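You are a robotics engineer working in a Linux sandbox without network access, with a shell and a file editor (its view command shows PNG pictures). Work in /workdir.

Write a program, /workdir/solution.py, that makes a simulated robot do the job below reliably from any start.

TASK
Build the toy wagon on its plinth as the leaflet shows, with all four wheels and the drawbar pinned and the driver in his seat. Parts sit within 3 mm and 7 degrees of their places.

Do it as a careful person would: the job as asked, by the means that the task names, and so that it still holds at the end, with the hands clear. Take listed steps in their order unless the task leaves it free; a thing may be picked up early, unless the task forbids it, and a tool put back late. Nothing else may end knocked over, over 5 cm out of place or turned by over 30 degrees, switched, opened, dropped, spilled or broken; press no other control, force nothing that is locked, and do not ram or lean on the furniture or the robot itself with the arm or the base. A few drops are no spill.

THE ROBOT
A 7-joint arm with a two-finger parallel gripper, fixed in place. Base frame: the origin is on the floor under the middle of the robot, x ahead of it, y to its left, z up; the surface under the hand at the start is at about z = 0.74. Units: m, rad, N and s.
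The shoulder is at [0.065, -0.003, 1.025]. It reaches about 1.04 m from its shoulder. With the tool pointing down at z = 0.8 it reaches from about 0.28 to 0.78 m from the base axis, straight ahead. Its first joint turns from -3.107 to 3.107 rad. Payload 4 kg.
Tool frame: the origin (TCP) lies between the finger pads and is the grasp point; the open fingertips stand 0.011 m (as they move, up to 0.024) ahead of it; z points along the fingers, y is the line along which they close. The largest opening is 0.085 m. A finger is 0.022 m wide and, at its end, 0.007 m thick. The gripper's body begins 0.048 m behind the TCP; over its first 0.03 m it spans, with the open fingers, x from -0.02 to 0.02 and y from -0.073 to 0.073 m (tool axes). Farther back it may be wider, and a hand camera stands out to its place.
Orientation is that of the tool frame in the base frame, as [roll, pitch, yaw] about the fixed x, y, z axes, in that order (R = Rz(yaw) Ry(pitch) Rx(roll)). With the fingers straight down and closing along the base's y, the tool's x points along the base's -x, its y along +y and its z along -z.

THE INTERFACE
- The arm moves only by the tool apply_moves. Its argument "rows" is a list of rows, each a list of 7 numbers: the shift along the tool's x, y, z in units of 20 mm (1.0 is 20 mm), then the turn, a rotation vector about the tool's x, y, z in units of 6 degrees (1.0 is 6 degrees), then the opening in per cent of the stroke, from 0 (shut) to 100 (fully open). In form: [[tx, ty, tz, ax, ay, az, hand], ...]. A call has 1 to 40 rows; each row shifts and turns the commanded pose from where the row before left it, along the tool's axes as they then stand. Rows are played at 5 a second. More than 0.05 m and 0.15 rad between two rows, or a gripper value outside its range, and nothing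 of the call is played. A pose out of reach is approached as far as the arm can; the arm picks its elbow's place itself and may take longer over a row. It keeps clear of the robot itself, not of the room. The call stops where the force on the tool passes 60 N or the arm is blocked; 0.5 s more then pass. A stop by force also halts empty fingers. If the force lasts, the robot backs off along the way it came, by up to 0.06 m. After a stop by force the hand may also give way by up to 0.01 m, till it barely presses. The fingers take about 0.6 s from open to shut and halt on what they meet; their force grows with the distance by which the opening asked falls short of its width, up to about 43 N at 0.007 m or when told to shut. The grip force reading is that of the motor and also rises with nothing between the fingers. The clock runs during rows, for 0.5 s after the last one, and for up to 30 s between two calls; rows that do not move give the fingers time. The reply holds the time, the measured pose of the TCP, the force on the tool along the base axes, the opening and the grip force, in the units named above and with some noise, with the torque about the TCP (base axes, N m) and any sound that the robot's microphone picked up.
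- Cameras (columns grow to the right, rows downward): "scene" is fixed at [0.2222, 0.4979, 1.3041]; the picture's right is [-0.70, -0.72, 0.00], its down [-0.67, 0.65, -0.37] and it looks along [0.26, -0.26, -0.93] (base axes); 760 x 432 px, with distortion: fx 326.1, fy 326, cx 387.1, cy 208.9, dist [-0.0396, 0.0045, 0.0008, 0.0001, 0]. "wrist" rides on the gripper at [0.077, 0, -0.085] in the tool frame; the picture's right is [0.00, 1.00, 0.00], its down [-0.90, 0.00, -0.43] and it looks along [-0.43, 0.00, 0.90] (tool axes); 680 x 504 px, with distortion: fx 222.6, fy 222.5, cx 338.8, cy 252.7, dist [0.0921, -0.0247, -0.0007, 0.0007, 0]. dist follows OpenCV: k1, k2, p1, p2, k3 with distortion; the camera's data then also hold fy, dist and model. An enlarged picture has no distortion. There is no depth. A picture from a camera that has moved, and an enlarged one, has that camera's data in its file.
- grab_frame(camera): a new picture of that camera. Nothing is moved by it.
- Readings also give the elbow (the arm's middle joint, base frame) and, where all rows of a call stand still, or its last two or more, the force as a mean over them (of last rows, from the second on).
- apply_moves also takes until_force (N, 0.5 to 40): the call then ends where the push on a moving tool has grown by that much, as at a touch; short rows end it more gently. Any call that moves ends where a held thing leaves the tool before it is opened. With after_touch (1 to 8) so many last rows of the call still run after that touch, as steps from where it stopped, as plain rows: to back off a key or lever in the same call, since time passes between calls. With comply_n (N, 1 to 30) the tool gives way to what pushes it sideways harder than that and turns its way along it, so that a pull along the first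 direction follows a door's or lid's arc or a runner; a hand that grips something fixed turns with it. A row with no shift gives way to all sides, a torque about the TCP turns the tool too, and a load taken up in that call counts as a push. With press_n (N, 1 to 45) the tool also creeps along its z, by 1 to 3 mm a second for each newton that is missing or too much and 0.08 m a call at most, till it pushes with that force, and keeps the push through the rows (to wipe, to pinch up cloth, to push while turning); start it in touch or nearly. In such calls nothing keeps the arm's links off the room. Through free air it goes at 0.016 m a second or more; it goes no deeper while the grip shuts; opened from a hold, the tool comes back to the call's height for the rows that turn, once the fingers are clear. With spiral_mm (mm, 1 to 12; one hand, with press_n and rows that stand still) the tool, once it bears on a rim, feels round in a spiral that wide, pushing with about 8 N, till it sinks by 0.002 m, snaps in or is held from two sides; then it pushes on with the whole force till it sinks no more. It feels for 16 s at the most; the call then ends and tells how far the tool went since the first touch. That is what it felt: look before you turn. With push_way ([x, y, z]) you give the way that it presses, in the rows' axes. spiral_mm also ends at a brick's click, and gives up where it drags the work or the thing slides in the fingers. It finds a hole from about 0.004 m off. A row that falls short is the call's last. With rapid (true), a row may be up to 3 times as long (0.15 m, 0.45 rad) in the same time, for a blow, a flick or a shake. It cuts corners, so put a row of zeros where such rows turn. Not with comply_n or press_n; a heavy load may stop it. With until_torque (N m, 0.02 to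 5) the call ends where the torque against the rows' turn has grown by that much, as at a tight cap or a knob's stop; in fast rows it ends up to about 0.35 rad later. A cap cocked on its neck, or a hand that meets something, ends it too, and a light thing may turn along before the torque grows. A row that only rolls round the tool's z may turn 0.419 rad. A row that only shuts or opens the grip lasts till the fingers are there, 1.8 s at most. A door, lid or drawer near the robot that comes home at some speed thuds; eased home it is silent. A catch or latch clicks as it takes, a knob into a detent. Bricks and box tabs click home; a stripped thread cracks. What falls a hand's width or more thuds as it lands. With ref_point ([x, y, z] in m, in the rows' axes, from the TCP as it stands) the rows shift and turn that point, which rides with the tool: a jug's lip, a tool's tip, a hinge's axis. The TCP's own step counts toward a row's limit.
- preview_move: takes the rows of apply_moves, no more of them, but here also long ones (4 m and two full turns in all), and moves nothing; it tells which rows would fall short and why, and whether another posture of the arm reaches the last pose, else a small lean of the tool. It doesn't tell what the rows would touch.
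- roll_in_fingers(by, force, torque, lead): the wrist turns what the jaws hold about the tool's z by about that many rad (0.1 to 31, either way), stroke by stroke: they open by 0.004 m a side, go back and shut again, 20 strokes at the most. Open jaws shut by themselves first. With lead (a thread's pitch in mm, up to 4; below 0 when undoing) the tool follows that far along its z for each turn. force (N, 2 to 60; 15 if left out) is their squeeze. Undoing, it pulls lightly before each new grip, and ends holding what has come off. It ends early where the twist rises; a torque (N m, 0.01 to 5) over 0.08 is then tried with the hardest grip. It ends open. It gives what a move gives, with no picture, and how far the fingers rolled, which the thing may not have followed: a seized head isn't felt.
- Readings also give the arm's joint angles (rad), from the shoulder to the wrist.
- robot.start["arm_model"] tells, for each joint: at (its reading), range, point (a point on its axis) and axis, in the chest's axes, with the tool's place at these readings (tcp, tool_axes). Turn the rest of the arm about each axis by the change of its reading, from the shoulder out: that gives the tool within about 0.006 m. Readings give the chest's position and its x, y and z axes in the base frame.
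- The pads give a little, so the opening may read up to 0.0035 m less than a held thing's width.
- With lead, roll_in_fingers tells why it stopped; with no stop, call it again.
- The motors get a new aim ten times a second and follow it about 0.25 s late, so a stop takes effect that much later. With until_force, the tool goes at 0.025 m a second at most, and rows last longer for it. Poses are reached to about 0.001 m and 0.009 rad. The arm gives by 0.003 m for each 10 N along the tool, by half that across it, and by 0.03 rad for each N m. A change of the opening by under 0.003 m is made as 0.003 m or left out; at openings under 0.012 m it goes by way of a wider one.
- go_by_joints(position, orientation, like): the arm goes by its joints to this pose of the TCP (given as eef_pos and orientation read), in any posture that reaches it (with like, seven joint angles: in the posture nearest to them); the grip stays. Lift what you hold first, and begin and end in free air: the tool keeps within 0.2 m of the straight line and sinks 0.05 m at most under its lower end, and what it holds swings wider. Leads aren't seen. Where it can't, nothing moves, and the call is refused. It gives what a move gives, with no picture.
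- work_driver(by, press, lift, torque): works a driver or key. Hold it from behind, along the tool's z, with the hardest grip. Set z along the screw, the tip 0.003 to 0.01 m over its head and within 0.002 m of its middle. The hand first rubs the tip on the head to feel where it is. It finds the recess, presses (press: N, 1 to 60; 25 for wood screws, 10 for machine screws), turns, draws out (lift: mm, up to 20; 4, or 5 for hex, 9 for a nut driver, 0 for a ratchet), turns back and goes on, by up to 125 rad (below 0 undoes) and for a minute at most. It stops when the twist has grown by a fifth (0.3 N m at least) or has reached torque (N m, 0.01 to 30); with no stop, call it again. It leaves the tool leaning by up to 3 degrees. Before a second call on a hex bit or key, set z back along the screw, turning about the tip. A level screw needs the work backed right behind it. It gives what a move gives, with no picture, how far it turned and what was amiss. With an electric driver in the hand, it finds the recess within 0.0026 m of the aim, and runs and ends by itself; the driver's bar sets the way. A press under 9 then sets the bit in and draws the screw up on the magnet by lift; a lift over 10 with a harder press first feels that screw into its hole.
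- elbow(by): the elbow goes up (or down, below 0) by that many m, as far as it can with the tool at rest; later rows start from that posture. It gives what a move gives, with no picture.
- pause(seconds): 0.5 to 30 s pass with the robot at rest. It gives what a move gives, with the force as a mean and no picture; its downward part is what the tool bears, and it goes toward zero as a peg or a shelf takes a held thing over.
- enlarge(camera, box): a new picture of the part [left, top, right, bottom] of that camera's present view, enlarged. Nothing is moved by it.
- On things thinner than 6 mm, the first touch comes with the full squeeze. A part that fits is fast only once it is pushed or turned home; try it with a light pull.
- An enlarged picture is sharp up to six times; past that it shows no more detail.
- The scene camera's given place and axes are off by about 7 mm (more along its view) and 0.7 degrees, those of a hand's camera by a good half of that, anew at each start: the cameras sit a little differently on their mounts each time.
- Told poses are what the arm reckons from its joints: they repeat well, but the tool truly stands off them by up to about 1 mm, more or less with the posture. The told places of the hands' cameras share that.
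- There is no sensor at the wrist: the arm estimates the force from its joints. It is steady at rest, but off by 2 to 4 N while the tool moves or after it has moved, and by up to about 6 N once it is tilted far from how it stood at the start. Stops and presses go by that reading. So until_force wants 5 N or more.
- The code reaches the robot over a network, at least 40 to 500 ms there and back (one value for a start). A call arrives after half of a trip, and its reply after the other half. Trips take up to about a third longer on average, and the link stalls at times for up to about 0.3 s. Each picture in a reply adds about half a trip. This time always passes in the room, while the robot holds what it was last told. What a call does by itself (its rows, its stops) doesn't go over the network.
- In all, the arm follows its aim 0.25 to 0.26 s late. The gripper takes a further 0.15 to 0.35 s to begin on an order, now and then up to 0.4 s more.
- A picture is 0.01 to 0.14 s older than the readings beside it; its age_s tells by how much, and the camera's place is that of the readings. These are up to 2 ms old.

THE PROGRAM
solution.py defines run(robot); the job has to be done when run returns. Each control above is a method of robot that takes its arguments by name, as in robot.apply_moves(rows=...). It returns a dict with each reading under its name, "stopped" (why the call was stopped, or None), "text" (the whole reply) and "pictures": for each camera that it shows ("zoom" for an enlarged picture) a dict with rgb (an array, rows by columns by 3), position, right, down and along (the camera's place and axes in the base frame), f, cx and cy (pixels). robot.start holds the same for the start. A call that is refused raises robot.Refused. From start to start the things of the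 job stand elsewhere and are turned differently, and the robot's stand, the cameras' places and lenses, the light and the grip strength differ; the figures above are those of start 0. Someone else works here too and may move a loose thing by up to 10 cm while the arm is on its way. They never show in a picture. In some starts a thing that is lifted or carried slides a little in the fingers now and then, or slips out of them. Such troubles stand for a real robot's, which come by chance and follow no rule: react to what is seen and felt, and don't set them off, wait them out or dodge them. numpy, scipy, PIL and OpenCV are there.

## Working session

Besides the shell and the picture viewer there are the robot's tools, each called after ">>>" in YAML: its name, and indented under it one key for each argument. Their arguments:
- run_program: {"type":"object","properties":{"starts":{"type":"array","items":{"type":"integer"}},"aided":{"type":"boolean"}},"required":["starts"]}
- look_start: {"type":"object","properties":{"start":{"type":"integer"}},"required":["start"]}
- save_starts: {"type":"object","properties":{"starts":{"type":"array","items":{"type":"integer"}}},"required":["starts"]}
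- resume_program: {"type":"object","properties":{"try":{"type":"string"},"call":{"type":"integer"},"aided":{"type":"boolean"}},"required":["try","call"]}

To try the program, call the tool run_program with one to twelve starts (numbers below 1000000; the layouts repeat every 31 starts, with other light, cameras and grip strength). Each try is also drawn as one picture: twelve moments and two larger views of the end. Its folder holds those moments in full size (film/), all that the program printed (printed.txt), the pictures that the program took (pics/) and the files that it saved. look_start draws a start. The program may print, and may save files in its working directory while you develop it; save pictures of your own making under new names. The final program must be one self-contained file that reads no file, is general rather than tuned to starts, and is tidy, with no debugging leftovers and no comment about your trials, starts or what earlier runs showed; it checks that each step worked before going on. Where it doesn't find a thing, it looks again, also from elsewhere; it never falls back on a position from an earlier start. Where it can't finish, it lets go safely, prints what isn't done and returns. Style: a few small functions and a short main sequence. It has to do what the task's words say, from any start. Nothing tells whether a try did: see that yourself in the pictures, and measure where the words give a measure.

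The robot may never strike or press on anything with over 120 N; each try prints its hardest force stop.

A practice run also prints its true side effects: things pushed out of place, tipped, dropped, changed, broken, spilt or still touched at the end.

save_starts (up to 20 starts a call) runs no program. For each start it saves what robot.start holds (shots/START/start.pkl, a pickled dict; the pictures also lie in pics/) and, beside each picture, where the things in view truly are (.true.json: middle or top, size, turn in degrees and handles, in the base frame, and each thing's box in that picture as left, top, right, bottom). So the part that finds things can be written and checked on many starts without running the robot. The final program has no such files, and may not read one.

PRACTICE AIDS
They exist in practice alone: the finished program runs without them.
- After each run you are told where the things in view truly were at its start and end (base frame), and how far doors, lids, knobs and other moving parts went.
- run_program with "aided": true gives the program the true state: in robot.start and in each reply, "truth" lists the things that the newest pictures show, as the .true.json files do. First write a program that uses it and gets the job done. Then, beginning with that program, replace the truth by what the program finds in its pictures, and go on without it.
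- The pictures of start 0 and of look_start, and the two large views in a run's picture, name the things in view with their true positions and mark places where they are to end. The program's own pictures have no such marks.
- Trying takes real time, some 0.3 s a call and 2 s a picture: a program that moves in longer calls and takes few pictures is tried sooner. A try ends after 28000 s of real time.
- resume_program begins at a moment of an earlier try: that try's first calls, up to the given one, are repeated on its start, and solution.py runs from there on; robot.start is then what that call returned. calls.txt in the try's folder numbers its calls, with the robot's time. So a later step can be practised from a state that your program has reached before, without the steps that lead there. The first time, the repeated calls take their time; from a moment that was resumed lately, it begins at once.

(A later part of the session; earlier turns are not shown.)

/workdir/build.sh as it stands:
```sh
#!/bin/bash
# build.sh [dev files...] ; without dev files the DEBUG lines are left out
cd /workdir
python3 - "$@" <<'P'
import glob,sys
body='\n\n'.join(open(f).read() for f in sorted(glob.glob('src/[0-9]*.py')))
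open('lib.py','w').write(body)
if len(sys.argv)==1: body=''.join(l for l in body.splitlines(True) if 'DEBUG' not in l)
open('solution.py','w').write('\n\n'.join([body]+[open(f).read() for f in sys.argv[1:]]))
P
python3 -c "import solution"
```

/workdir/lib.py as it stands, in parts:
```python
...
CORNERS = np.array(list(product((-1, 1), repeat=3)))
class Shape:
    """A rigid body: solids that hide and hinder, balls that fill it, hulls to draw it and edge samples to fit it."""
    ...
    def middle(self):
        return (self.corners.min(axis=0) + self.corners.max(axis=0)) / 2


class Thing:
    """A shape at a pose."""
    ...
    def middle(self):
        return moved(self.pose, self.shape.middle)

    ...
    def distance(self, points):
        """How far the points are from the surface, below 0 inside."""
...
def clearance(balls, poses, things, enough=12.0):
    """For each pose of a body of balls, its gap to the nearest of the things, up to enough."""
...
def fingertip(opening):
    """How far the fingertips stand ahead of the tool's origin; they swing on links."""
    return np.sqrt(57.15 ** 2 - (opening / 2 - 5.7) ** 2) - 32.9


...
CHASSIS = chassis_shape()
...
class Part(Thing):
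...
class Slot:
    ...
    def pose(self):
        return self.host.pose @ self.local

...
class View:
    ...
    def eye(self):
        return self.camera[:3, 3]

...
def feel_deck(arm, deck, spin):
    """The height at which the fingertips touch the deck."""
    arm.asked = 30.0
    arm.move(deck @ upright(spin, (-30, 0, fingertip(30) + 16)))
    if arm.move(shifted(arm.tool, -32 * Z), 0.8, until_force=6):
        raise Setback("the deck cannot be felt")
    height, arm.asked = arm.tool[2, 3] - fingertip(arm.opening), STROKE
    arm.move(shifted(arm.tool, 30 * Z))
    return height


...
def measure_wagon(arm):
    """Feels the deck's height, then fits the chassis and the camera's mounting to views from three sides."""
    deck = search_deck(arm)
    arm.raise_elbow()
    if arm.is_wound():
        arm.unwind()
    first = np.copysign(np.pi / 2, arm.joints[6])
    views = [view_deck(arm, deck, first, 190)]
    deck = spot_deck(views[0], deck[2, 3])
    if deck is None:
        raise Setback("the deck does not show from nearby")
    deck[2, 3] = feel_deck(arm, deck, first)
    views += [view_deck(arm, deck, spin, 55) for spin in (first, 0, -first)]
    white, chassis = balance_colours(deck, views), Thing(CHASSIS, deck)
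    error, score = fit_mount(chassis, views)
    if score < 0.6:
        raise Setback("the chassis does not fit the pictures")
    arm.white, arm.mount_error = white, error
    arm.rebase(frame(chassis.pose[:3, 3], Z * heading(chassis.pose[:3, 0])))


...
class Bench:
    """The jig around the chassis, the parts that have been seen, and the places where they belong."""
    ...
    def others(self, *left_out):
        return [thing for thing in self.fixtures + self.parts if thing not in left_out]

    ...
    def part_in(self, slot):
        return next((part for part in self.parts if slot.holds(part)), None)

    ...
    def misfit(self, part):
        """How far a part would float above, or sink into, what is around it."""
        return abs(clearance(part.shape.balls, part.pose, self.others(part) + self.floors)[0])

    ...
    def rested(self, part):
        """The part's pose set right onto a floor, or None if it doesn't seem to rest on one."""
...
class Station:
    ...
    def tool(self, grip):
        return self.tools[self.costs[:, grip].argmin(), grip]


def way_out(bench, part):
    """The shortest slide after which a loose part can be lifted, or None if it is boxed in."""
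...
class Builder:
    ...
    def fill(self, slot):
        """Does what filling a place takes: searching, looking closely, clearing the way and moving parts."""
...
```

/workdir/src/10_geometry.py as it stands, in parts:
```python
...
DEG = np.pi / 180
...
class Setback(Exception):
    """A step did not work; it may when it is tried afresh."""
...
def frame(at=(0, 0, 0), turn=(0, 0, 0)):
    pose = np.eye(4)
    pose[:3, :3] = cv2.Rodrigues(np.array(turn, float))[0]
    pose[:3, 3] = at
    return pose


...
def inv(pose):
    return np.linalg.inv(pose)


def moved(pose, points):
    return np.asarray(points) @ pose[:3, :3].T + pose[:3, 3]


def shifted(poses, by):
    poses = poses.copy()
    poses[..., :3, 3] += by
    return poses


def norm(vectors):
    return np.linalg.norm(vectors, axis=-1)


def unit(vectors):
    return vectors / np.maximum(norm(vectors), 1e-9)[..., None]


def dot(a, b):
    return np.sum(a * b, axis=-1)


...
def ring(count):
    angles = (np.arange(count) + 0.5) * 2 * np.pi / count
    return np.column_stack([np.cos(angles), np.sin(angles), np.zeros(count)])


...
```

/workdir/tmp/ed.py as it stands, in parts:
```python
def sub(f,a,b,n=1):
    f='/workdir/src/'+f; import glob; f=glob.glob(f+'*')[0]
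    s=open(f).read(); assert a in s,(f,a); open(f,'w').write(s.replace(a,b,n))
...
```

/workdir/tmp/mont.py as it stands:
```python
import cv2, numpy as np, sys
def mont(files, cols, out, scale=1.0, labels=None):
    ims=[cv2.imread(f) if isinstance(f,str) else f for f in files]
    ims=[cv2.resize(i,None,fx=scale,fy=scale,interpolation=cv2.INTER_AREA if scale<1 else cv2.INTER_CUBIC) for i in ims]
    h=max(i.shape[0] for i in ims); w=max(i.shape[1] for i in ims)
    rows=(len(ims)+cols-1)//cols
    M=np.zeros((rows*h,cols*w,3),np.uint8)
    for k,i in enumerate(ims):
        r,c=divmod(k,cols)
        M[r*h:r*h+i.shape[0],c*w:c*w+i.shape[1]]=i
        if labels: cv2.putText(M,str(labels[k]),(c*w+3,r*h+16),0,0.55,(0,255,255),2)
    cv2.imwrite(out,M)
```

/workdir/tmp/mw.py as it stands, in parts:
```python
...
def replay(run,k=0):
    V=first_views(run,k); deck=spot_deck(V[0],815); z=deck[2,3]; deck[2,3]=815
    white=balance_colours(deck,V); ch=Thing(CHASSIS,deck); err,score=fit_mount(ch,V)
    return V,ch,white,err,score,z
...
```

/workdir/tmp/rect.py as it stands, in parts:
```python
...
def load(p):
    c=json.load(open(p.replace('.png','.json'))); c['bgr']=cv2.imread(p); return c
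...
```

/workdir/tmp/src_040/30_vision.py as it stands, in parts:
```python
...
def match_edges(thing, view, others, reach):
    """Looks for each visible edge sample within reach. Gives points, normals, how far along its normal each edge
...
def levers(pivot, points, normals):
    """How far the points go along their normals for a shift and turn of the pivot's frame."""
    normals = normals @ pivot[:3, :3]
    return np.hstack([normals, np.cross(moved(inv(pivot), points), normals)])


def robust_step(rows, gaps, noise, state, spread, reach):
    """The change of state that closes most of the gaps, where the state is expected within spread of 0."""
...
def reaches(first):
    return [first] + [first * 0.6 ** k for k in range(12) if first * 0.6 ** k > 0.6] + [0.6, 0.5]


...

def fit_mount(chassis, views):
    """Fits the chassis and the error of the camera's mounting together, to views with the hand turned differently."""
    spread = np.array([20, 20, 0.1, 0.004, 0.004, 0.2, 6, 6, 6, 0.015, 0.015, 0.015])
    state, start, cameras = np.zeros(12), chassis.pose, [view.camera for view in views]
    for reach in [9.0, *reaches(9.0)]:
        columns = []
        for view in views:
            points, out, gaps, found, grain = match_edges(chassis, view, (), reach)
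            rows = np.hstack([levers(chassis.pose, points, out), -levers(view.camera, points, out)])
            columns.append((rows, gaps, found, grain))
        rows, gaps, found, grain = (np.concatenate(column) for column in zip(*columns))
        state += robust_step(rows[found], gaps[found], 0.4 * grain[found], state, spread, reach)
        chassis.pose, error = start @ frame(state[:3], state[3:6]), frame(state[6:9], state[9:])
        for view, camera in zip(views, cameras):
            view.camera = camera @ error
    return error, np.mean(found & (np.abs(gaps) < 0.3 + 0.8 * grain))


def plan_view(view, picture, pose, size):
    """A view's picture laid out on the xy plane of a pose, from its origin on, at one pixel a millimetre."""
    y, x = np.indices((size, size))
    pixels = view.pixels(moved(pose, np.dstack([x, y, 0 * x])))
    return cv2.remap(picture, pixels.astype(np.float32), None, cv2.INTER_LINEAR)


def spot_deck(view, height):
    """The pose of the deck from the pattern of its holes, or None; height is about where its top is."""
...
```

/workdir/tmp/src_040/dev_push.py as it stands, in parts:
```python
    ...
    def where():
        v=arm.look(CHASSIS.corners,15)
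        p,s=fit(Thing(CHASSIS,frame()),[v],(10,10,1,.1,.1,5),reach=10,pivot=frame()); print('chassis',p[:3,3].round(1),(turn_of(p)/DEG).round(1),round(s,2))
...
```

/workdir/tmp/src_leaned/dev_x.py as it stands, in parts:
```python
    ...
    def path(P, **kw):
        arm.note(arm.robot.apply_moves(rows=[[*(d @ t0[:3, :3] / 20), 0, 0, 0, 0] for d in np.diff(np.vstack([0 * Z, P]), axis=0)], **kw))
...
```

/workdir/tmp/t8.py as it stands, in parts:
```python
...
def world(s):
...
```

View /workdir/tmp/a.png

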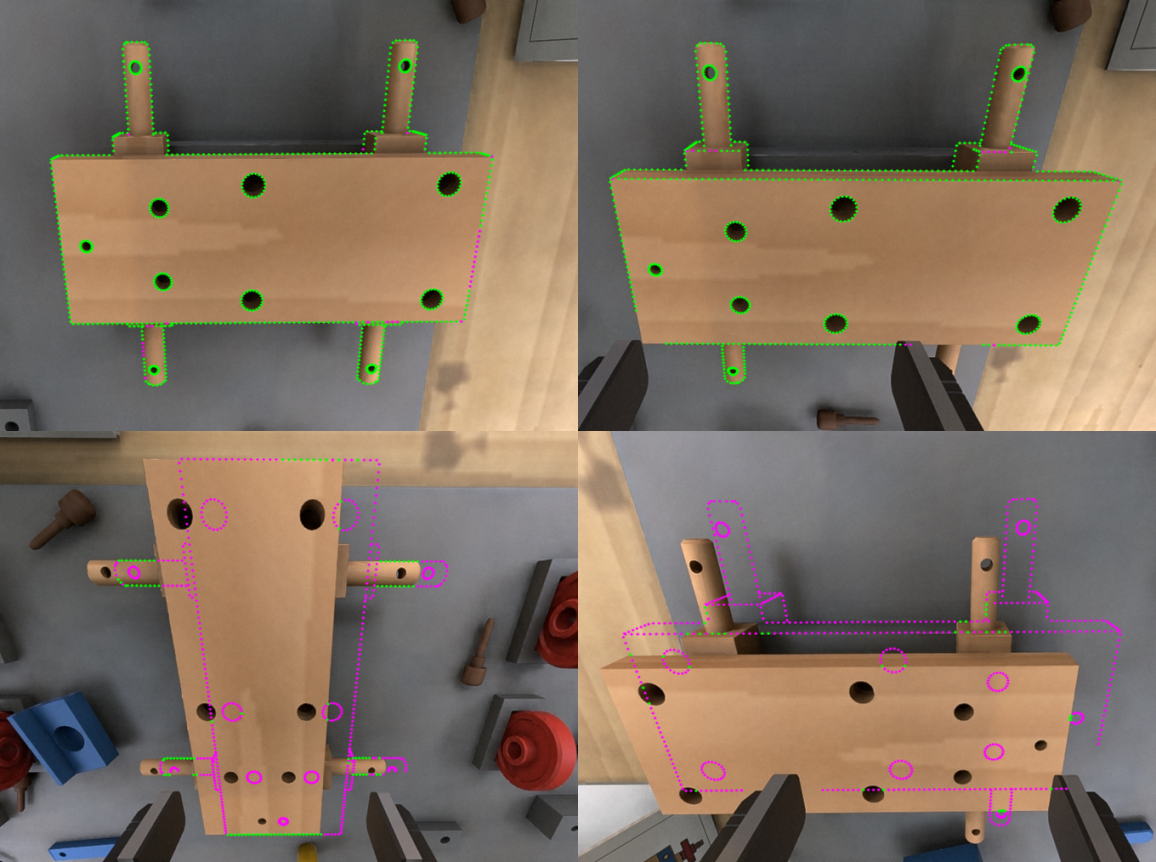

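```bash
cd /workdir && python3 - <<'E'
import sys; sys.path.insert(0,'tmp')
from ed import *
s=open('src/30_vision.py').read()
i=s.index('def fit_mount('); j=s.index('def plan_view(')
s=s[:i]+s[j:]+'''

def rough_mount(chassis, views):
    """The shifts of the chassis, and of the camera on its mount, that bring the deck's holes into line in all views."""
    rows, gaps = [np.diag([0.01, 0.01, 100, 0.05, 0.05, 0.05])], [np.zeros(6)]
    for view in views:
        deck = spot_deck(view, chassis.pose[2, 3])
        if deck is not None:
            rows.append(np.hstack([chassis.pose[:3, :3], -view.camera[:3, :3]]))
            gaps.append((deck - chassis.pose)[:3, 3])
    return np.linalg.lstsq(np.vstack(rows), np.concatenate(gaps), rcond=None)[0].reshape(2, 3)


def fit_mount(chassis, views):
    """Fits the chassis and the error of the camera's mounting together, to views with the hand turned differently."""
    spread = np.array([20, 20, 0.1, 0.004, 0.004, 0.2, 6, 6, 6, 0.015, 0.015, 0.015])
    state, start, cameras = np.zeros(12), chassis.pose, [view.camera for view in views]
    state[:3], state[6:9] = rough_mount(chassis, views)
    for reach in [6.0, *reaches(6.0), 0.5]:
        chassis.pose, error, columns = start @ frame(state[:3], state[3:6]), frame(state[6:9], state[9:]), []
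        for view, camera in zip(views, cameras):
            view.camera = camera @ error
            points, out, gaps, found, grain = match_edges(chassis, view, (), reach)
            rows = np.hstack([levers(chassis.pose, points, out), -levers(view.camera, points, out)])
            columns.append((rows, gaps, found, grain))
        rows, gaps, found, grain = (np.concatenate(column) for column in zip(*columns))
        state += robust_step(rows[found], gaps[found], 0.4 * grain[found], state, spread, reach)
    return error, np.mean(found & (np.abs(gaps) < 0.3 + 0.8 * grain))
'''
open('src/30_vision.py','w').write(s)
sub('45','fingertip(30) + 16','fingertip(30) + 26')
sub('45','-32 * Z','-52 * Z')
sub('45','score < 0.6','score < 0.7')
E
./build.sh; cd tmp; cat > mw2.py <<'E'
from mw import *
rng=np.random.default_rng(1); out=[]
for run in sys.argv[1:]:
    V,ch,white,err0,score0,z=replay(run); true=[v.camera for v in V]; r=[]
    for k in range(5):
        e=frame(rng.normal(size=3)*8,rng.normal(size=3)*0.7*DEG)
        for v,c in zip(V,true): v.camera=c@inv(e)
        deck=spot_deck(V[0],815)
        if deck is None: r.append('nodeck'); continue
        deck[2,3]=815; n=sum(spot_deck(v,815) is not None for v in V); c2=Thing(CHASSIS,deck); err,score=fit_mount(c2,V)
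        d=norm((c2.pose-ch.pose)[:3,3])
        if score<0.85 or d>0.3 or n<3: r.append('(%s n%d %.2f d%.1f)'%(e[:3,3].round(),n,score,d))
    print(run,round(score0,2),err0[:3,3].round(1),*r)
E
OMP_NUM_THREADS=1 python3 mw2.py $(cd ../runs; ls -d 041* 043*)
```

```text
041_start0 0.97 [-0.6 -1.3  2.5]
041_start10 0.97 [ 0.2 -1.6  1.9] ([17. -9. -3.] n4 0.96 d0.3)
041_start18 0.9 [-1.9  4.6  6.1] ([-6.  6.  2.] n4 0.90 d0.3)
041_start2 0.95 [0.1 7.3 3.1] ([ 7.  2. -1.] n4 0.95 d0.8) ([-1.  5. 10.] n4 0.95 d0.4) ([14. -1. -6.] n4 0.95 d0.4) ([ 0.  0. -6.] n4 0.95 d0.3)
041_start20 0.96 [ 0.   2.3 -1.4] ([ 12. -12. -20.] n4 0.96 d0.6) ([-3.  2. -1.] n4 0.96 d0.3) ([ 4. -3. -2.] n4 0.96 d0.4)
041_start21 0.97 [-1.7 -1.7 11.1] ([ 7. -5. -8.] n4 0.97 d0.5) ([ -9.   1. -17.] n4 0.97 d0.3)
041_start26 0.95 [ 1.6 -3.5 -4.1] ([ 4.  1. -7.] n4 0.95 d0.3) ([ -6.   1. -12.] n4 0.95 d0.3)
041_start28 0.96 [2.2 0.8 7.3] ([-4. -2. -3.] n4 0.96 d0.3) ([-3. -1. -5.] n4 0.96 d0.4) ([-9. -6.  3.] n4 0.97 d0.6)
041_start29 0.97 [0.1 1.3 2.4] ([ 1. -1.  2.] n4 0.97 d0.4) ([  0. -11.   0.] n4 0.97 d0.4)
041_start5 0.98 [-1.  -0.4  2.5] ([ 1.  2. -6.] n4 0.98 d0.3)
041_start8 0.96 [3.3 1.7 3.8]
043_start3101 0.95 [ 3.6 -3.8 -7.5] ([-11.  -4.   2.] n4 0.95 d0.6)
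043_start3103 0.96 [ 0.  -1.1  9.6] ([ 5.  8. -6.] n4 0.96 d0.5) ([  6. -10.   4.] n4 0.96 d0.7) ([-5.  4.  1.] n4 0.96 d0.3) ([-7. -1. -1.] n4 0.96 d0.3)
043_start3104 0.96 [ 7.6 -7.5 -8.4] ([ 5.  6. -1.] n4 0.96 d0.5)
043_start3106 0.95 [ 2.   1.7 -0.9] ([ 7.  3. -3.] n4 0.95 d0.7)
043_start3107 0.95 [-4.6  0.1  7.6] ([-2.  1.  3.] n4 0.95 d0.5)
043_start3109 0.94 [4.6 1.4 9.5] ([-2.  4.  8.] n4 0.94 d0.6) ([9. 2. 1.] n4 0.94 d0.7) ([  2.   0. -11.] n4 0.94 d0.4) ([-10.   9.  -7.] n4 0.94 d0.4)
043_start3111 0.94 [-2.3  3.3 11.6]
043_start3112 0.97 [-1.5  2.5  6.1] ([ 0.  8. -8.] n4 0.97 d0.5) ([-4.  1. -1.] n4 0.97 d0.5)
043_start3113 0.97 [ 0.9  4.2 -0.9] ([ 3. 15.  5.] n4 0.97 d0.5) ([-14. -10.  -1.] n4 0.97 d0.3) ([ 8. -2. -6.] n4 0.97 d0.5) ([ -8.   1. -25.] n2 0.62 d14.3) ([-12.  -4.  -4.] n4 0.97 d0.6)
043_start3116 0.97 [1.3 3.5 1.7] ([-7.  6. 15.] n4 0.97 d0.5) ([ -0.  -2. -11.] n4 0.97 d0.8) ([-7.  4. -3.] n4 0.97 d0.4)
043_start3127 0.96 [ 0.8 -2.   0.3] ([ -3.  14. -15.] n4 0.96 d0.4) ([ -3.  -5. -11.] n4 0.96 d0.8)
043_start3130 0.95 [ 1.4 -0.9  1.3] ([15.  1.  9.] n4 0.95 d0.7) ([-7.  5. -8.] n4 0.95 d0.5) ([ 2. 11. -7.] n4 0.95 d1.0)
```

```bash
cd /workdir/tmp; python3 - <<'E'
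from dbg import *
ims=[];L=[]
for run in ('043_start3113','043_start3130'):
    F=sorted(glob.glob(f'/workdir/runs/{run}/pics/*_zoom.png'),key=lambda f:int(f.split('/')[-1].split('_')[0]))
    ims+=[cv2.imread(f) for f in F[-3:]]; L+=[run[-4:]+' '+f.split('/')[-1] for f in F[-3:]]
mont(ims,3,'/workdir/tmp/a.png',0.7,L)
E
```

```text
(no output)
```

View /workdir/tmp/a.png

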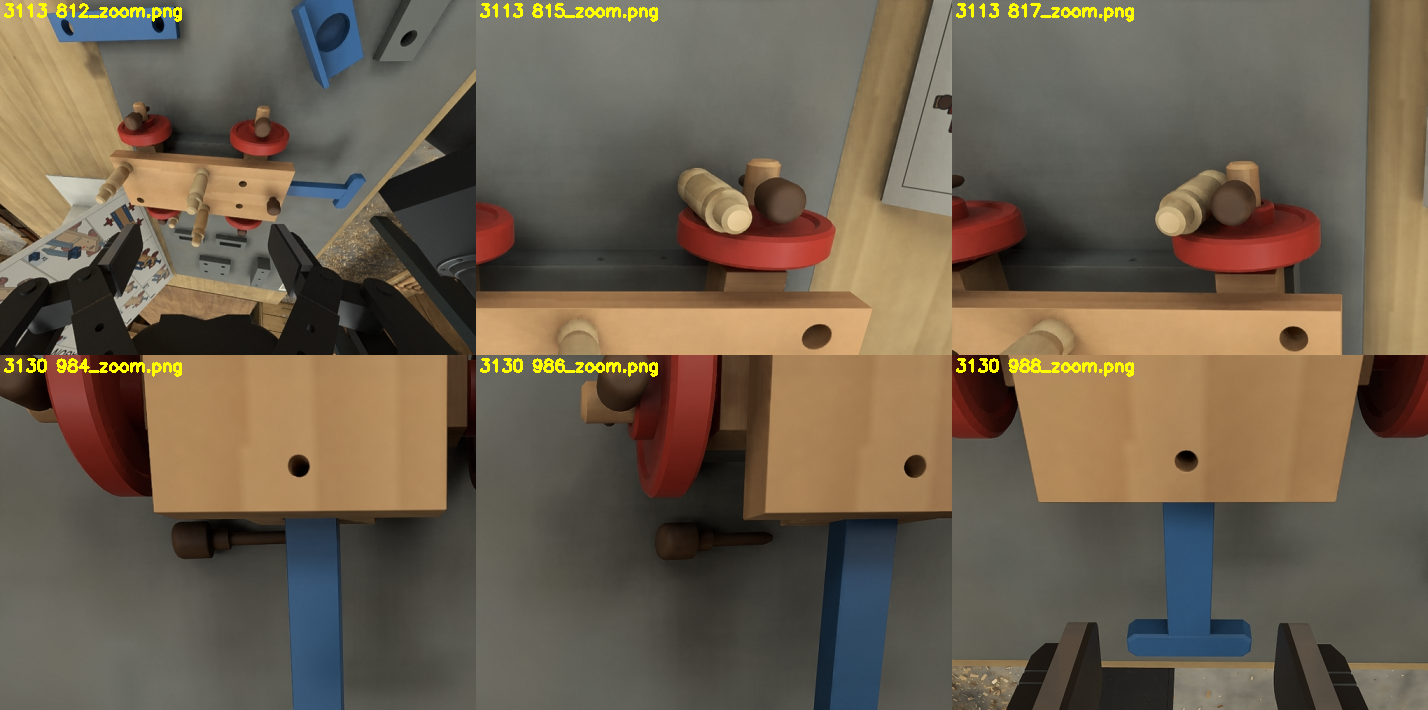

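```bash
cd /workdir; which gcc cc clang g++ tcc rustc go 2>/dev/null; python3 -c "
import importlib.util as u
print({m:bool(u.find_spec(m)) for m in ('numba','pybullet','cffi','matplotlib')})"; cat tmp/mc4.py tmp/lay.py
```

```text
{'numba': False, 'pybullet': False, 'cffi': False, 'matplotlib': False}
from t8 import *
import multiprocessing as mp
# mc4.py kindname count : closed virtual loop (choose -> transfer with noise) for a dropped part, random layouts
lib.DEBUG=False
kind=next(k for k in KINDS if sys.argv[1] in k.name); N=int(sys.argv[2])
def setup(r):
    lay=int(r.integers(31)); B=world(lay); b=B.bench
    upto=max(i for i,s in enumerate(b.places) if s.kind is kind) if kind is not PIN else int(r.integers(4,8))
    b.parts=[Part(s.kind,s.pose) for s in b.places[:upto]]
    b.parts+=[Part(h.kind,h.pose) for h in b.holders if h.kind is STAKE][:max(0,min(4,13-upto))]
    while True:
        x,y,a=r.uniform(-205,95),np.clip(r.normal(0,220),-420,420),r.uniform(0,360)
        up=kind.ups[r.integers(len(kind.ups))] if kind in(SEAT,DRIVER,RAIL,WHEEL) else kind.ups[0] if kind is not PIN or r.random()<.5 else kind.ups[3]
        deck=abs(x)<90 and abs(y)<30
        p=Part(kind,kind.lying(up,a*DEG,np.array([x,y,0 if deck else BOARD])))
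        if len(sys.argv)>3: p=Part(kind,kind.lying(kind.ups[int(kind is DRIVER)],90*DEG,np.array([r.uniform(118,124),r.uniform(-420,420),BENCH]))); break
        gap=lambda q:clearance(p.shape.balls,q,b.others(b.chassis if deck else None))[0]
        if gap(p.pose)>0.3 and (deck or abs(y)>45 or abs(x)>100): break
    b.parts.append(p); return B,p,upto,lay
def one(seed):
    r=np.random.default_rng(seed); B,p,upto,lay=setup(r); b=B.bench; slot=b.places[upto]; info=f"{seed}:L{lay}{p.middle.round().astype(int).tolist()}{p.pose[2,:3].round(1).tolist()}".replace(' ','').replace('.0',''); hist=''
    for k in range(9):
        if b.is_filled(slot): return info,hist,True
        p.pose=frame(p.middle+r.normal(size=3)*(1,1,.1),r.normal(size=3)*(.2,.2,1)*DEG)@shifted(p.pose,-p.middle) if b.is_loose(p) else p.pose
        parts,tr=B.choose(slot)
        if tr is None or tr[0].costs[:,tr[1]].min()>25:
            s=next(shoves(B.arm,b,p),None)
            if s is not None:
                hist+='s'
                if not kind.is_round and abs(p.pose[2,1])>.9 and s[0][2,3]+s[0][2,2]*24>p.middle[2]: hist+='!'; p.pose=kind.lying(kind.ups[int(kind is SEAT)],heading(p.pose[:3,0]),np.r_[(p.middle+s[1]*.6)[:2],p.corners[:,2].min()])
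                else: p.pose=shifted(p.pose,s[1]/2 if s[2] else s[1]-5*unit(s[1]))
                continue
            if tr is None: break
            hist+='r'
        a,g,e=tr; hist+='t'; a.part.pose=e.slot.pose if e.slot else e.pose
    return info,hist,False
if __name__=='__main__':
    t=time.time()
    with mp.Pool(2) as P: Rr=P.map(one,range(N),1)
    from collections import Counter
    print(kind.name,dict(Counter(h for _,h,ok in Rr if ok)),'%.0fs'%(time.time()-t)); print('  FAIL',' '.join(i+h for i,h,ok in Rr if not ok)[:900])
from dbg import *
class R: pass
def layout(s):
    st=pickle.load(open(f'/workdir/shots/{s}/start.pkl','rb')); T=[]
    for f in glob.glob(f'/workdir/shots/{s}/pics/*.true.json'):
        t=json.load(open(f)); t=t['things'] if isinstance(t,dict) else t
        T+=[x for x in t if not any(y['name']==x['name'] and y['centre']==x['centre'] for y in T)]
    w=1000*np.array([t['centre'] for t in T if 'wheel' in t['name']]); c=w.mean(0); yaw=[t['yaw'] for t in T if 'wheel' in t['name']][0]*DEG
    r=R(); r.start=st; arm=Arm(r); W=frame((c[0],c[1],815),Z*yaw); arm.rebase(W)
    return arm,[(t['name'],moved(inv(W),1000*np.array(t['centre'])),t['tilt'],t['yaw']-yaw/DEG) for t in T],len(w)
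if __name__=='__main__':
  for s in map(int,sys.argv[1:]):
    a,T,n=layout(s); sp=lambda p:round(sum(a.links[:2])-a.posture(upright(0,p))[1])
    print(s,n,a.shoulder.round(),[sp((62,y,11)) for y in (84,-84)],sorted((sp(t[1]+18*Z),t[0][-5:]) for t in T if sp(t[1]+18*Z)<20 and 'leaf' not in t[0]))
```

```bash
cd /workdir/tmp; cat > phys.py <<'E'
from t8 import *
from scipy.ndimage import map_coordinates
# crude rigid body simulation of one part (many cases at once) in a fixed scene, with optional moving shut fingers
lib.DEBUG=False
LO=np.array([-260,-250,-82.]); HI=np.array([190,250,125.])
def scene(lay,upto):
    B=world(lay); b=B.bench
    b.parts=[Part(s.kind,s.pose) for s in b.places[:upto]]
    return B
@lru_cache(2)
def grid(upto):
    b=scene(0,upto).bench; G=np.full((HI-LO).astype(int)+1,8,np.float32)
    for t in b.others()+b.floors[1:]:
        for so in t.shape.solids:
            sh=Shape(); sh.solids=[so]; c=moved(t.pose@so[0],CORNERS*so[1])
            a=np.clip(np.floor(c.min(0)-8-LO),0,G.shape).astype(int); e=np.clip(np.ceil(c.max(0)+9-LO),0,G.shape).astype(int)
            if (e<=a).any(): continue
            for x in range(a[0],e[0],16):
                sl=np.s_[x:min(x+16,e[0]),a[1]:e[1],a[2]:e[2]]; P=np.moveaxis(np.mgrid[sl],0,-1)+LO
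                G[sl]=np.minimum(G[sl],Thing(sh,t.pose).distance(P.reshape(-1,3)).reshape(P.shape[:3]))
    return G
@lru_cache(None)
def body(kind):
    pts=[]
    for pose,h,rnd in kind.shape.solids:
        if rnd:
            zs=np.linspace(-h[2],h[2],int(2*h[2]/3)+2) if h[2]>0.8 else [0]
            p=np.vstack([ring(24 if h[0]<20 else 48)*h[0]+Z*z for z in zs]+[ring(int(r*1.5)+1)*r+Z*s*h[2] for r in np.arange(0,h[0]-2,4) for s in(-1,1)])
        else:
            p=np.array(list(product(*[np.linspace(-a,a,int(2*a/3.5)+2) for a in h]))); p=p[(np.abs(p)>h-1e-6).any(1)]
        pts.append(moved(pose,p))
    pts=np.vstack(pts); T=Thing(kind.shape,frame()); pts=pts[T.distance(pts)>-0.1]
    c=kind.shape.corners; r=np.random.default_rng(0).uniform(c.min(0),c.max(0),(30000,3)); r=r[T.distance(r)<0]; com=r.mean(0)
    if kind.is_round: com[:2]=0
    r-=com; I=np.eye(3)*dot(r,r).mean()-r.T@r/len(r)
    return pts-com,com,np.linalg.inv(I)
FB=[(np.array([0,0,fingertip(0)-19]),np.array([11,7,19.])),(np.array([0,0,fingertip(0)-23.5]),np.array([8,14,16.5])),(np.array([0,0,fingertip(0)-47.5]),np.array([15,32,10.5]))]
def fsdf(p):
    o=np.abs(p[:,None]-np.array([f[0] for f in FB]))-np.array([f[1] for f in FB])
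    return (norm(np.maximum(o,0))+np.minimum(o.max(-1),0)).min(1)
def simulate(kind,upto,poses,v=None,w=None,paths=None,steps=700,dt=0.001,mu=0.9):
    """paths: per case a list of tool poses (same orientation), followed at 0.12 mm a step. Gives poses, largest finger penetration."""
    G=grid(upto); P,com,Ii=body(kind); N=len(poses); poses=np.array(poses)
    R=poses[:,:3,:3].copy(); x=R@com+poses[:,:3,3]; v=np.zeros((N,3)) if v is None else v.copy(); w=np.zeros((N,3)) if w is None else w.copy()
    sdf=lambda q:map_coordinates(G,(q-LO).T,order=1,mode='nearest'); E=np.eye(3)*0.3; worst=np.zeros(N)
    if paths is not None:
        FR=np.array([p[0][:3,:3] for p in paths]); fx=np.array([p[0][:3,3] for p in paths]); legs=[list(np.diff([q[:3,3] for q in p],axis=0)) for p in paths]
        steps=int(max(sum(norm(l) for l in L) for L in legs)/0.12)+450; pen=np.zeros(N); base=np.zeros(N)
    for s in range(steps):
        if paths is not None:
            fv=np.zeros((N,3))
            for i,L in enumerate(legs):
                if L:
                    d=unit(L[0])*min(0.12,norm(L[0])); fv[i]=d/dt; L[0]=L[0]-d
                    if norm(L[0])<1e-6 or (pen[i]>base[i]+3 and len(L)>1): L.pop(0); base[i]=min(pen[i],1.5)
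            fx+=fv*dt
        if s%3==0 and s<250 or s%8==0:
            W=np.einsum('nij,pj->npi',R,P)+x[:,None]; idx=np.clip(np.round(W-LO).astype(int),0,np.array(G.shape)-1)
            m=np.minimum(1.3+(norm(v)+40*norm(w))*dt*8,7.5)[:,None]
            ai,ap=np.nonzero(G[idx[...,0],idx[...,1],idx[...,2]]<m)
            if paths is not None: bi,bp=np.nonzero(fsdf(np.einsum('npi,nij->npj',W-fx[:,None],FR).reshape(-1,3)).reshape(N,-1)<m+1)
        v[:,2]-=9810*dt
        r=np.einsum('kij,kj->ki',R[ai],P[ap]); q=r+x[ai]; d=sdf(q); k=d<0.05+norm(v[ai]+np.cross(w[ai],r))*dt
        ci,r,q,d=ai[k],r[k],q[k],d[k]; n=unit(np.stack([sdf(q+e)-sdf(q-e) for e in E],1)); sv=0*n; cap=np.full(len(ci),1e9)
        if paths is not None:
            r2=np.einsum('kij,kj->ki',R[bi],P[bp]); q=np.einsum('ki,kij->kj',r2+x[bi]-fx[bi],FR[bi]); d2=fsdf(q); k=d2<0; c2,r2,q,d2=bi[k],r2[k],q[k],d2[k]
            n2=np.einsum('kij,kj->ki',FR[c2],unit(np.stack([fsdf(q+e)-fsdf(q-e) for e in E],1)))
            pen=np.zeros(N); np.maximum.at(pen,c2,-d2); tot=np.bincount(c2,-d2,N); worst=np.maximum(worst,pen)
            ci,r,d,n,sv,cap=np.r_[ci,c2],np.vstack([r,r2]),np.r_[d,d2],np.vstack([n,n2]),np.vstack([sv,fv[c2]]),np.r_[cap,-d2/tot[c2]*pen[c2]*5*9810*dt]
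        if len(ci):
            IW=(R@Ii@R.transpose(0,2,1)); cnt=np.bincount(ci,minlength=N); Ic=IW[ci]
            t1=unit(np.cross(n,(0.3,0.5,0.81))); Bm=np.stack([n,t1,np.cross(n,t1)],1); A=np.cross(r[:,None],Bm); IA=np.einsum('kij,kaj->kai',Ic,A)
            J=np.concatenate([Bm,A],2); MJ=np.concatenate([Bm,IA],2); me=1/dot(J,MJ)/np.maximum(cnt[ci]*0.8,1.5)[:,None]
            tgt=np.einsum('kai,ki->ka',Bm,sv); tgt[:,0]+=np.where(d>0,-d/dt,np.minimum(-0.25*d/dt,150)); lam=np.zeros((len(ci),3)); u=np.hstack([v,w])
            for it in range(12):
                new=lam+me*(tgt-np.einsum('kai,ki->ka',J,u[ci])); new[:,0]=np.clip(new[:,0],0,cap)
                new[:,1:]*=np.minimum(1,mu*new[:,0]/(np.hypot(new[:,1],new[:,2])+1e-9))[:,None]
                du=np.einsum('ka,kai->ki',new-lam,MJ); lam=new
                for j in range(6): u[:,j]+=np.bincount(ci,du[:,j],N)
            v,w=u[:,:3],u[:,3:]*np.where(cnt>0,0.992,1)[:,None]
        x=x+v*dt; R=Rotation.from_rotvec(w*dt).as_matrix()@R
    out=np.tile(np.eye(4),(N,1,1)); out[:,:3,:3]=R; out[:,:3,3]=x-R@com
    return out,worst,norm(v)+20*norm(w)
def drops(upto,N,seed=0):
    r=np.random.default_rng(seed+upto); b=scene(0,upto).bench; kind=b.places[upto].kind; poses=[]
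    slots=[s for i,s in enumerate(b.places) if s.kind is kind and (i==9)==(upto==9)]
    while len(poses)<N:
        s=slots[r.integers(len(slots))]
        p=shifted(s.pose@frame(turn=r.normal(size=3)*0.2),s.way*(s.depth+7)+np.r_[r.normal(size=2)*(25,40),r.uniform(0,50)])
        if clearance(kind.shape.balls,p,b.others()+b.floors)[0]>3: poses.append(p)
    out,_,sp=simulate(kind,upto,poses,r.normal(size=(N,3))*60,r.normal(size=(N,3))*2,steps=1300)
    return out,sp
if __name__=='__main__':
    for upto in map(int,sys.argv[2:]):
        t=time.time(); out,sp=drops(upto,int(sys.argv[1])); b=scene(0,upto).bench; kind=b.places[upto].kind
        pickle.dump(out,open(f'/workdir/data/drops{upto}.pkl','wb'))
        parts=[Part(kind,p) for p in out]
        print(upto,kind.name,'%.0fs'%(time.time()-t),'moving',(sp>30).sum(),'level',sum(b.rested(p) is not None for p in parts),'deck',sum(p.middle[2]>-5 for p in parts),'misfit',np.percentile([b.misfit(p) for p in parts],(50,95,100)).round(1),'|y|',np.percentile([abs(p.middle[1]) for p in parts],(25,50,75,95)).round(),'x>110',sum(p.middle[0]>110 for p in parts),flush=True)
E
export OMP_NUM_THREADS=1; (python3 phys.py 100 7 9 3 8 17 > o1.txt 2>&1 & python3 phys.py 100 10 13 14 15 16 > o2.txt 2>&1; wait); cat o1.txt o2.txt | tail -20
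```

```text
7 linchpin 6s moving 6 level 91 deck 12 misfit [0.  0.3 0.7] |y| [ 71.  97. 122. 156.] x>110 13
9 linchpin 6s moving 5 level 94 deck 29 misfit [0.  0.1 0.5] |y| [22. 49. 79. 98.] x>110 0
3 wheel 8s moving 0 level 70 deck 0 misfit [0.2 1.5 1.6] |y| [ 99. 120. 147. 198.] x>110 7
8 drawbar 52s moving 2 level 90 deck 0 misfit [ 0.   0.1 12. ] |y| [16. 32. 62. 84.] x>110 0
17 driver 6s moving 17 level 73 deck 33 misfit [0.1 0.7 1. ] |y| [ 28.  62.  90. 132.] x>110 0
10 stake 12s moving 11 level 88 deck 36 misfit [0.1 0.2 0.5] |y| [ 22.  55.  97. 135.] x>110 20
13 stake 13s moving 10 level 84 deck 26 misfit [0.1 0.4 1.1] |y| [ 18.  54.  93. 122.] x>110 31
14 side rail 35s moving 0 level 64 deck 54 misfit [0.  0.6 1.3] |y| [ 17.  52.  98. 122.] x>110 2
15 side rail 31s moving 1 level 54 deck 55 misfit [0.  0.6 1. ] |y| [  8.  49.  79. 115.] x>110 2
/workdir/tmp/phys.py:73: RuntimeWarning: divide by zero encountered in divide
  J=np.concatenate([Bm,A],2); MJ=np.concatenate([Bm,IA],2); me=1/dot(J,MJ)/np.maximum(cnt[ci]*0.8,1.5)[:,None]
/workdir/tmp/phys.py:76: RuntimeWarning: invalid value encountered in multiply
  new=lam+me*(tgt-np.einsum('kai,ki->ka',J,u[ci])); new[:,0]=np.clip(new[:,0],0,cap)
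/workdir/tmp/phys.py:58: RuntimeWarning: invalid value encountered in cast
  W=np.einsum('nij,pj->npi',R,P)+x[:,None]; idx=np.clip(np.round(W-LO).astype(int),0,np.array(G.shape)-1)
16 seat 20s moving 1 level 67 deck 60 misfit [ 0.1  0.6 12. ] |y| [nan nan nan nan] x>110 0
```

```bash
cd /workdir/tmp; python3 - <<'E'
s=open('phys.py').read()
s=s.replace("for e in E],1)); sv","for e in E],1)+1e-6*Z); sv").replace("for e in E],1)))\n","for e in E],1)+1e-6*Z))\n")
s=s.replace('''@lru_cache(2)
def grid(upto):
    b=scene(0,upto).bench; G=np.full((HI-LO).astype(int)+1,8,np.float32)
    for t in b.others()+b.floors[1:]:''','''@lru_cache(3)
def grid(key):
    b=Bench()
    if isinstance(key,int): key=tuple(range(key))
    f='/workdir/data/grid.npy'
    if key is not None and not os.path.exists(f): np.save(f,grid(None))
    G=np.full((HI-LO).astype(int)+1,8,np.float32) if key is None else np.load(f)
    for t in (b.others()+b.floors[1:] if key is None else [Part(b.places[k].kind,b.places[k].pose) for k in key]):''')
open('phys.py','w').write(s)
E
cat > mc5.py <<'E'
from phys import *
import multiprocessing as mp
from collections import Counter
# mc5.py upto[,upto] [seeds|N] : virtual closed loop from simulated drops; t transfer, r risky transfer, s shove, u uncover
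class Done(Exception): pass
def case(upto,seed):
    pose=pickle.load(open(f'/workdir/data/drops{upto}.pkl','rb'))[seed]; B=scene(seed%31,upto); b=B.bench
    p=Part(b.places[upto].kind,pose); r=b.rested(p)
    if r is not None and b.misfit(Part(p.kind,r))<0.6: p.pose=r
    p.is_close=True; b.parts.append(p); return B,p
def one(a,verbose=False):
    upto,seed=a; B,p=case(upto,seed); b=B.bench; arm=B.arm; slot=b.places[upto]; H=[]; path=[]; true=[p.pose]; t0=time.time()
    if abs(p.middle[1])>225 or p.middle[0]<-228 or b.misfit(p)>3: return seed,'',True,None
    def transfer(s,g,e):
        H.append('u' if s.part is not p else 'r' if s.costs[:,g].min()>25 else 't')
        if verbose: print(H[-1],s.kind.name,g,s.costs[:,g].min().round(1),s.out.round(),s.tool(g)[:3,2],e.pose[:3,3])
        if s.part is p and not s.slot and way_out(b,p) is None: H.append('B'); raise Setback('boxed')
        s.part.pose=e.slot.pose if e.slot else e.pose; s.part.is_close=True; B.misses.clear()
        if s.part is p: raise Done
        if s.kind is p.kind: b.parts.remove(s.part)
    def follow(poses,**k): path.extend(poses); arm.tool=poses[-1]; return True
    def travel(end,careful=0): path[:]=[shifted(end,careful*Z),end]; arm.tool=end
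    def inspect(part):
        key=tuple(i for i,s in enumerate(b.places) if b.part_in(s) not in (None,p))
        out,pen,_=simulate(p.kind,key,[true[-1]],paths=[list(path)]); p.pose=out[0]; r=b.rested(p)
        if r is not None and b.misfit(Part(p.kind,r))<0.6: p.pose=r
        true.append(p.pose); p.is_close=True; H.append('S' if pen[0]>4.5 else 's')
        if verbose: print('  ->',p.middle.round(),p.pose[:3,2].round(2),pen.round(1))
        if abs(p.middle[1])>225: raise Done
        if len(H)>9: raise Setback('many')
    B.transfer,B.travel,B.inspect,arm.follow=transfer,travel,inspect,follow
    try: B.fill(slot); ok=True
    except Done: ok=True
    except Setback: ok=False
    return seed,''.join(H),ok,(p.pose,tuple(i for i,s in enumerate(b.places) if b.part_in(s) not in (None,p)),time.time()-t0)
def txt(kind,pose): return (str(Part(kind,pose).middle.round().astype(int).tolist())+str((pose[:3,2 if kind.is_round else 0]*10).round().astype(int).tolist())).replace(' ','')
if __name__=='__main__':
  for upto in map(int,sys.argv[1].split(',')):
    t=time.time(); kind=Bench().places[upto].kind; seeds=eval(sys.argv[2]) if len(sys.argv)>2 else 100
    if isinstance(seeds,list) and len(sys.argv)>3:
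        lib.DEBUG=True
        for s in seeds: print('CASE',s,txt(kind,case(upto,s)[1].pose)); print(one((upto,s),True)[:3])
        continue
    with mp.Pool(2) as P: Rr=P.map(one,[(upto,s) for s in (range(seeds) if isinstance(seeds,int) else seeds)],1)
    pickle.dump(Rr,open(f'/workdir/data/mc5_{upto}.pkl','wb'))
    print(upto,kind.name,' '.join(f'{h}:{n}' for h,n in Counter(r[1] for r in Rr if r[2]).most_common()),'%.0fs'%(time.time()-t)); F=[r for r in Rr if not r[2]]
    print('  FAIL',len(F),' '.join(f'{r[0]}:{txt(kind,r[3][0])}{r[1]}' for r in F)[:700],flush=True)
E
export OMP_NUM_THREADS=1; python3 phys.py 100 16; timeout 560 python3 mc5.py 7,9,13 2>&1 | tail -20
```

```text
16 seat 20s moving 1 level 67 deck 61 misfit [0.1 0.6 0.6] |y| [ 18.  35.  71. 118.] x>110 0
7 linchpin t:76 st:8 ut:2 sst:1 sssssssst:1 ssst:1 101s
  FAIL 11 12:[114,74,-61][8,-5,-4] 14:[-47,47,-19][1,0,10] 26:[127,112,-70][0,10,1] 40:[127,38,-70][4,-9,1]s 41:[-78,47,-21][-1,0,10] 43:[36,-68,-58][3,9,1] 48:[128,79,-70][-1,10,1] 52:[125,207,-70][-1,10,1] 53:[-73,93,-58][9,-4,1]ss 80:[-55,81,-58][9,-4,1] 93:[145,-14,-70][4,9,1]
9 linchpin t:76 st:6 ut:5 sst:2 sut:2 ssst:1 usr:1 sussst:1 133s
  FAIL 6 18:[43,80,-58][-10,-2,1]s 37:[-106,-22,-58][2,-10,1]u 41:[14,-81,-58][8,6,1] 77:[-99,-58,-58][5,-8,1]su 81:[-112,25,-58][9,-4,1]u 91:[-115,37,-58][6,7,1]u
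13 stake t:74 st:3 ut:2 r:1 sut:1 usst:1 90s
  FAIL 18 6:[150,49,-68][-10,3,0]u 8:[123,93,-68][2,10,0]u 22:[120,96,-68][-1,10,0]u 39:[136,55,-64][8,-5,-2]u 42:[135,26,-68][6,8,0]uu 43:[154,-21,-68][0,-10,0] 57:[135,55,-63][-9,4,2]u 63:[123,52,-61][-9,1,3]u 66:[-30,49,-22][5,1,-8]u 77:[-20,64,-56][-9,-4,0]u 78:[100,-55,-32][-4,3,9]u 82:[122,51,-68][2,-10,0]u 83:[119,62,-68][0,10,0]u 85:[-27,-50,-32][-4,1,9] 93:[163,4,-68][1,10,0] 94:[-25,74,-56][6,8,0]u 95:[125,81,-68][1,10,0]u 97:[-17,79,-56][-8,-6,0]u
```

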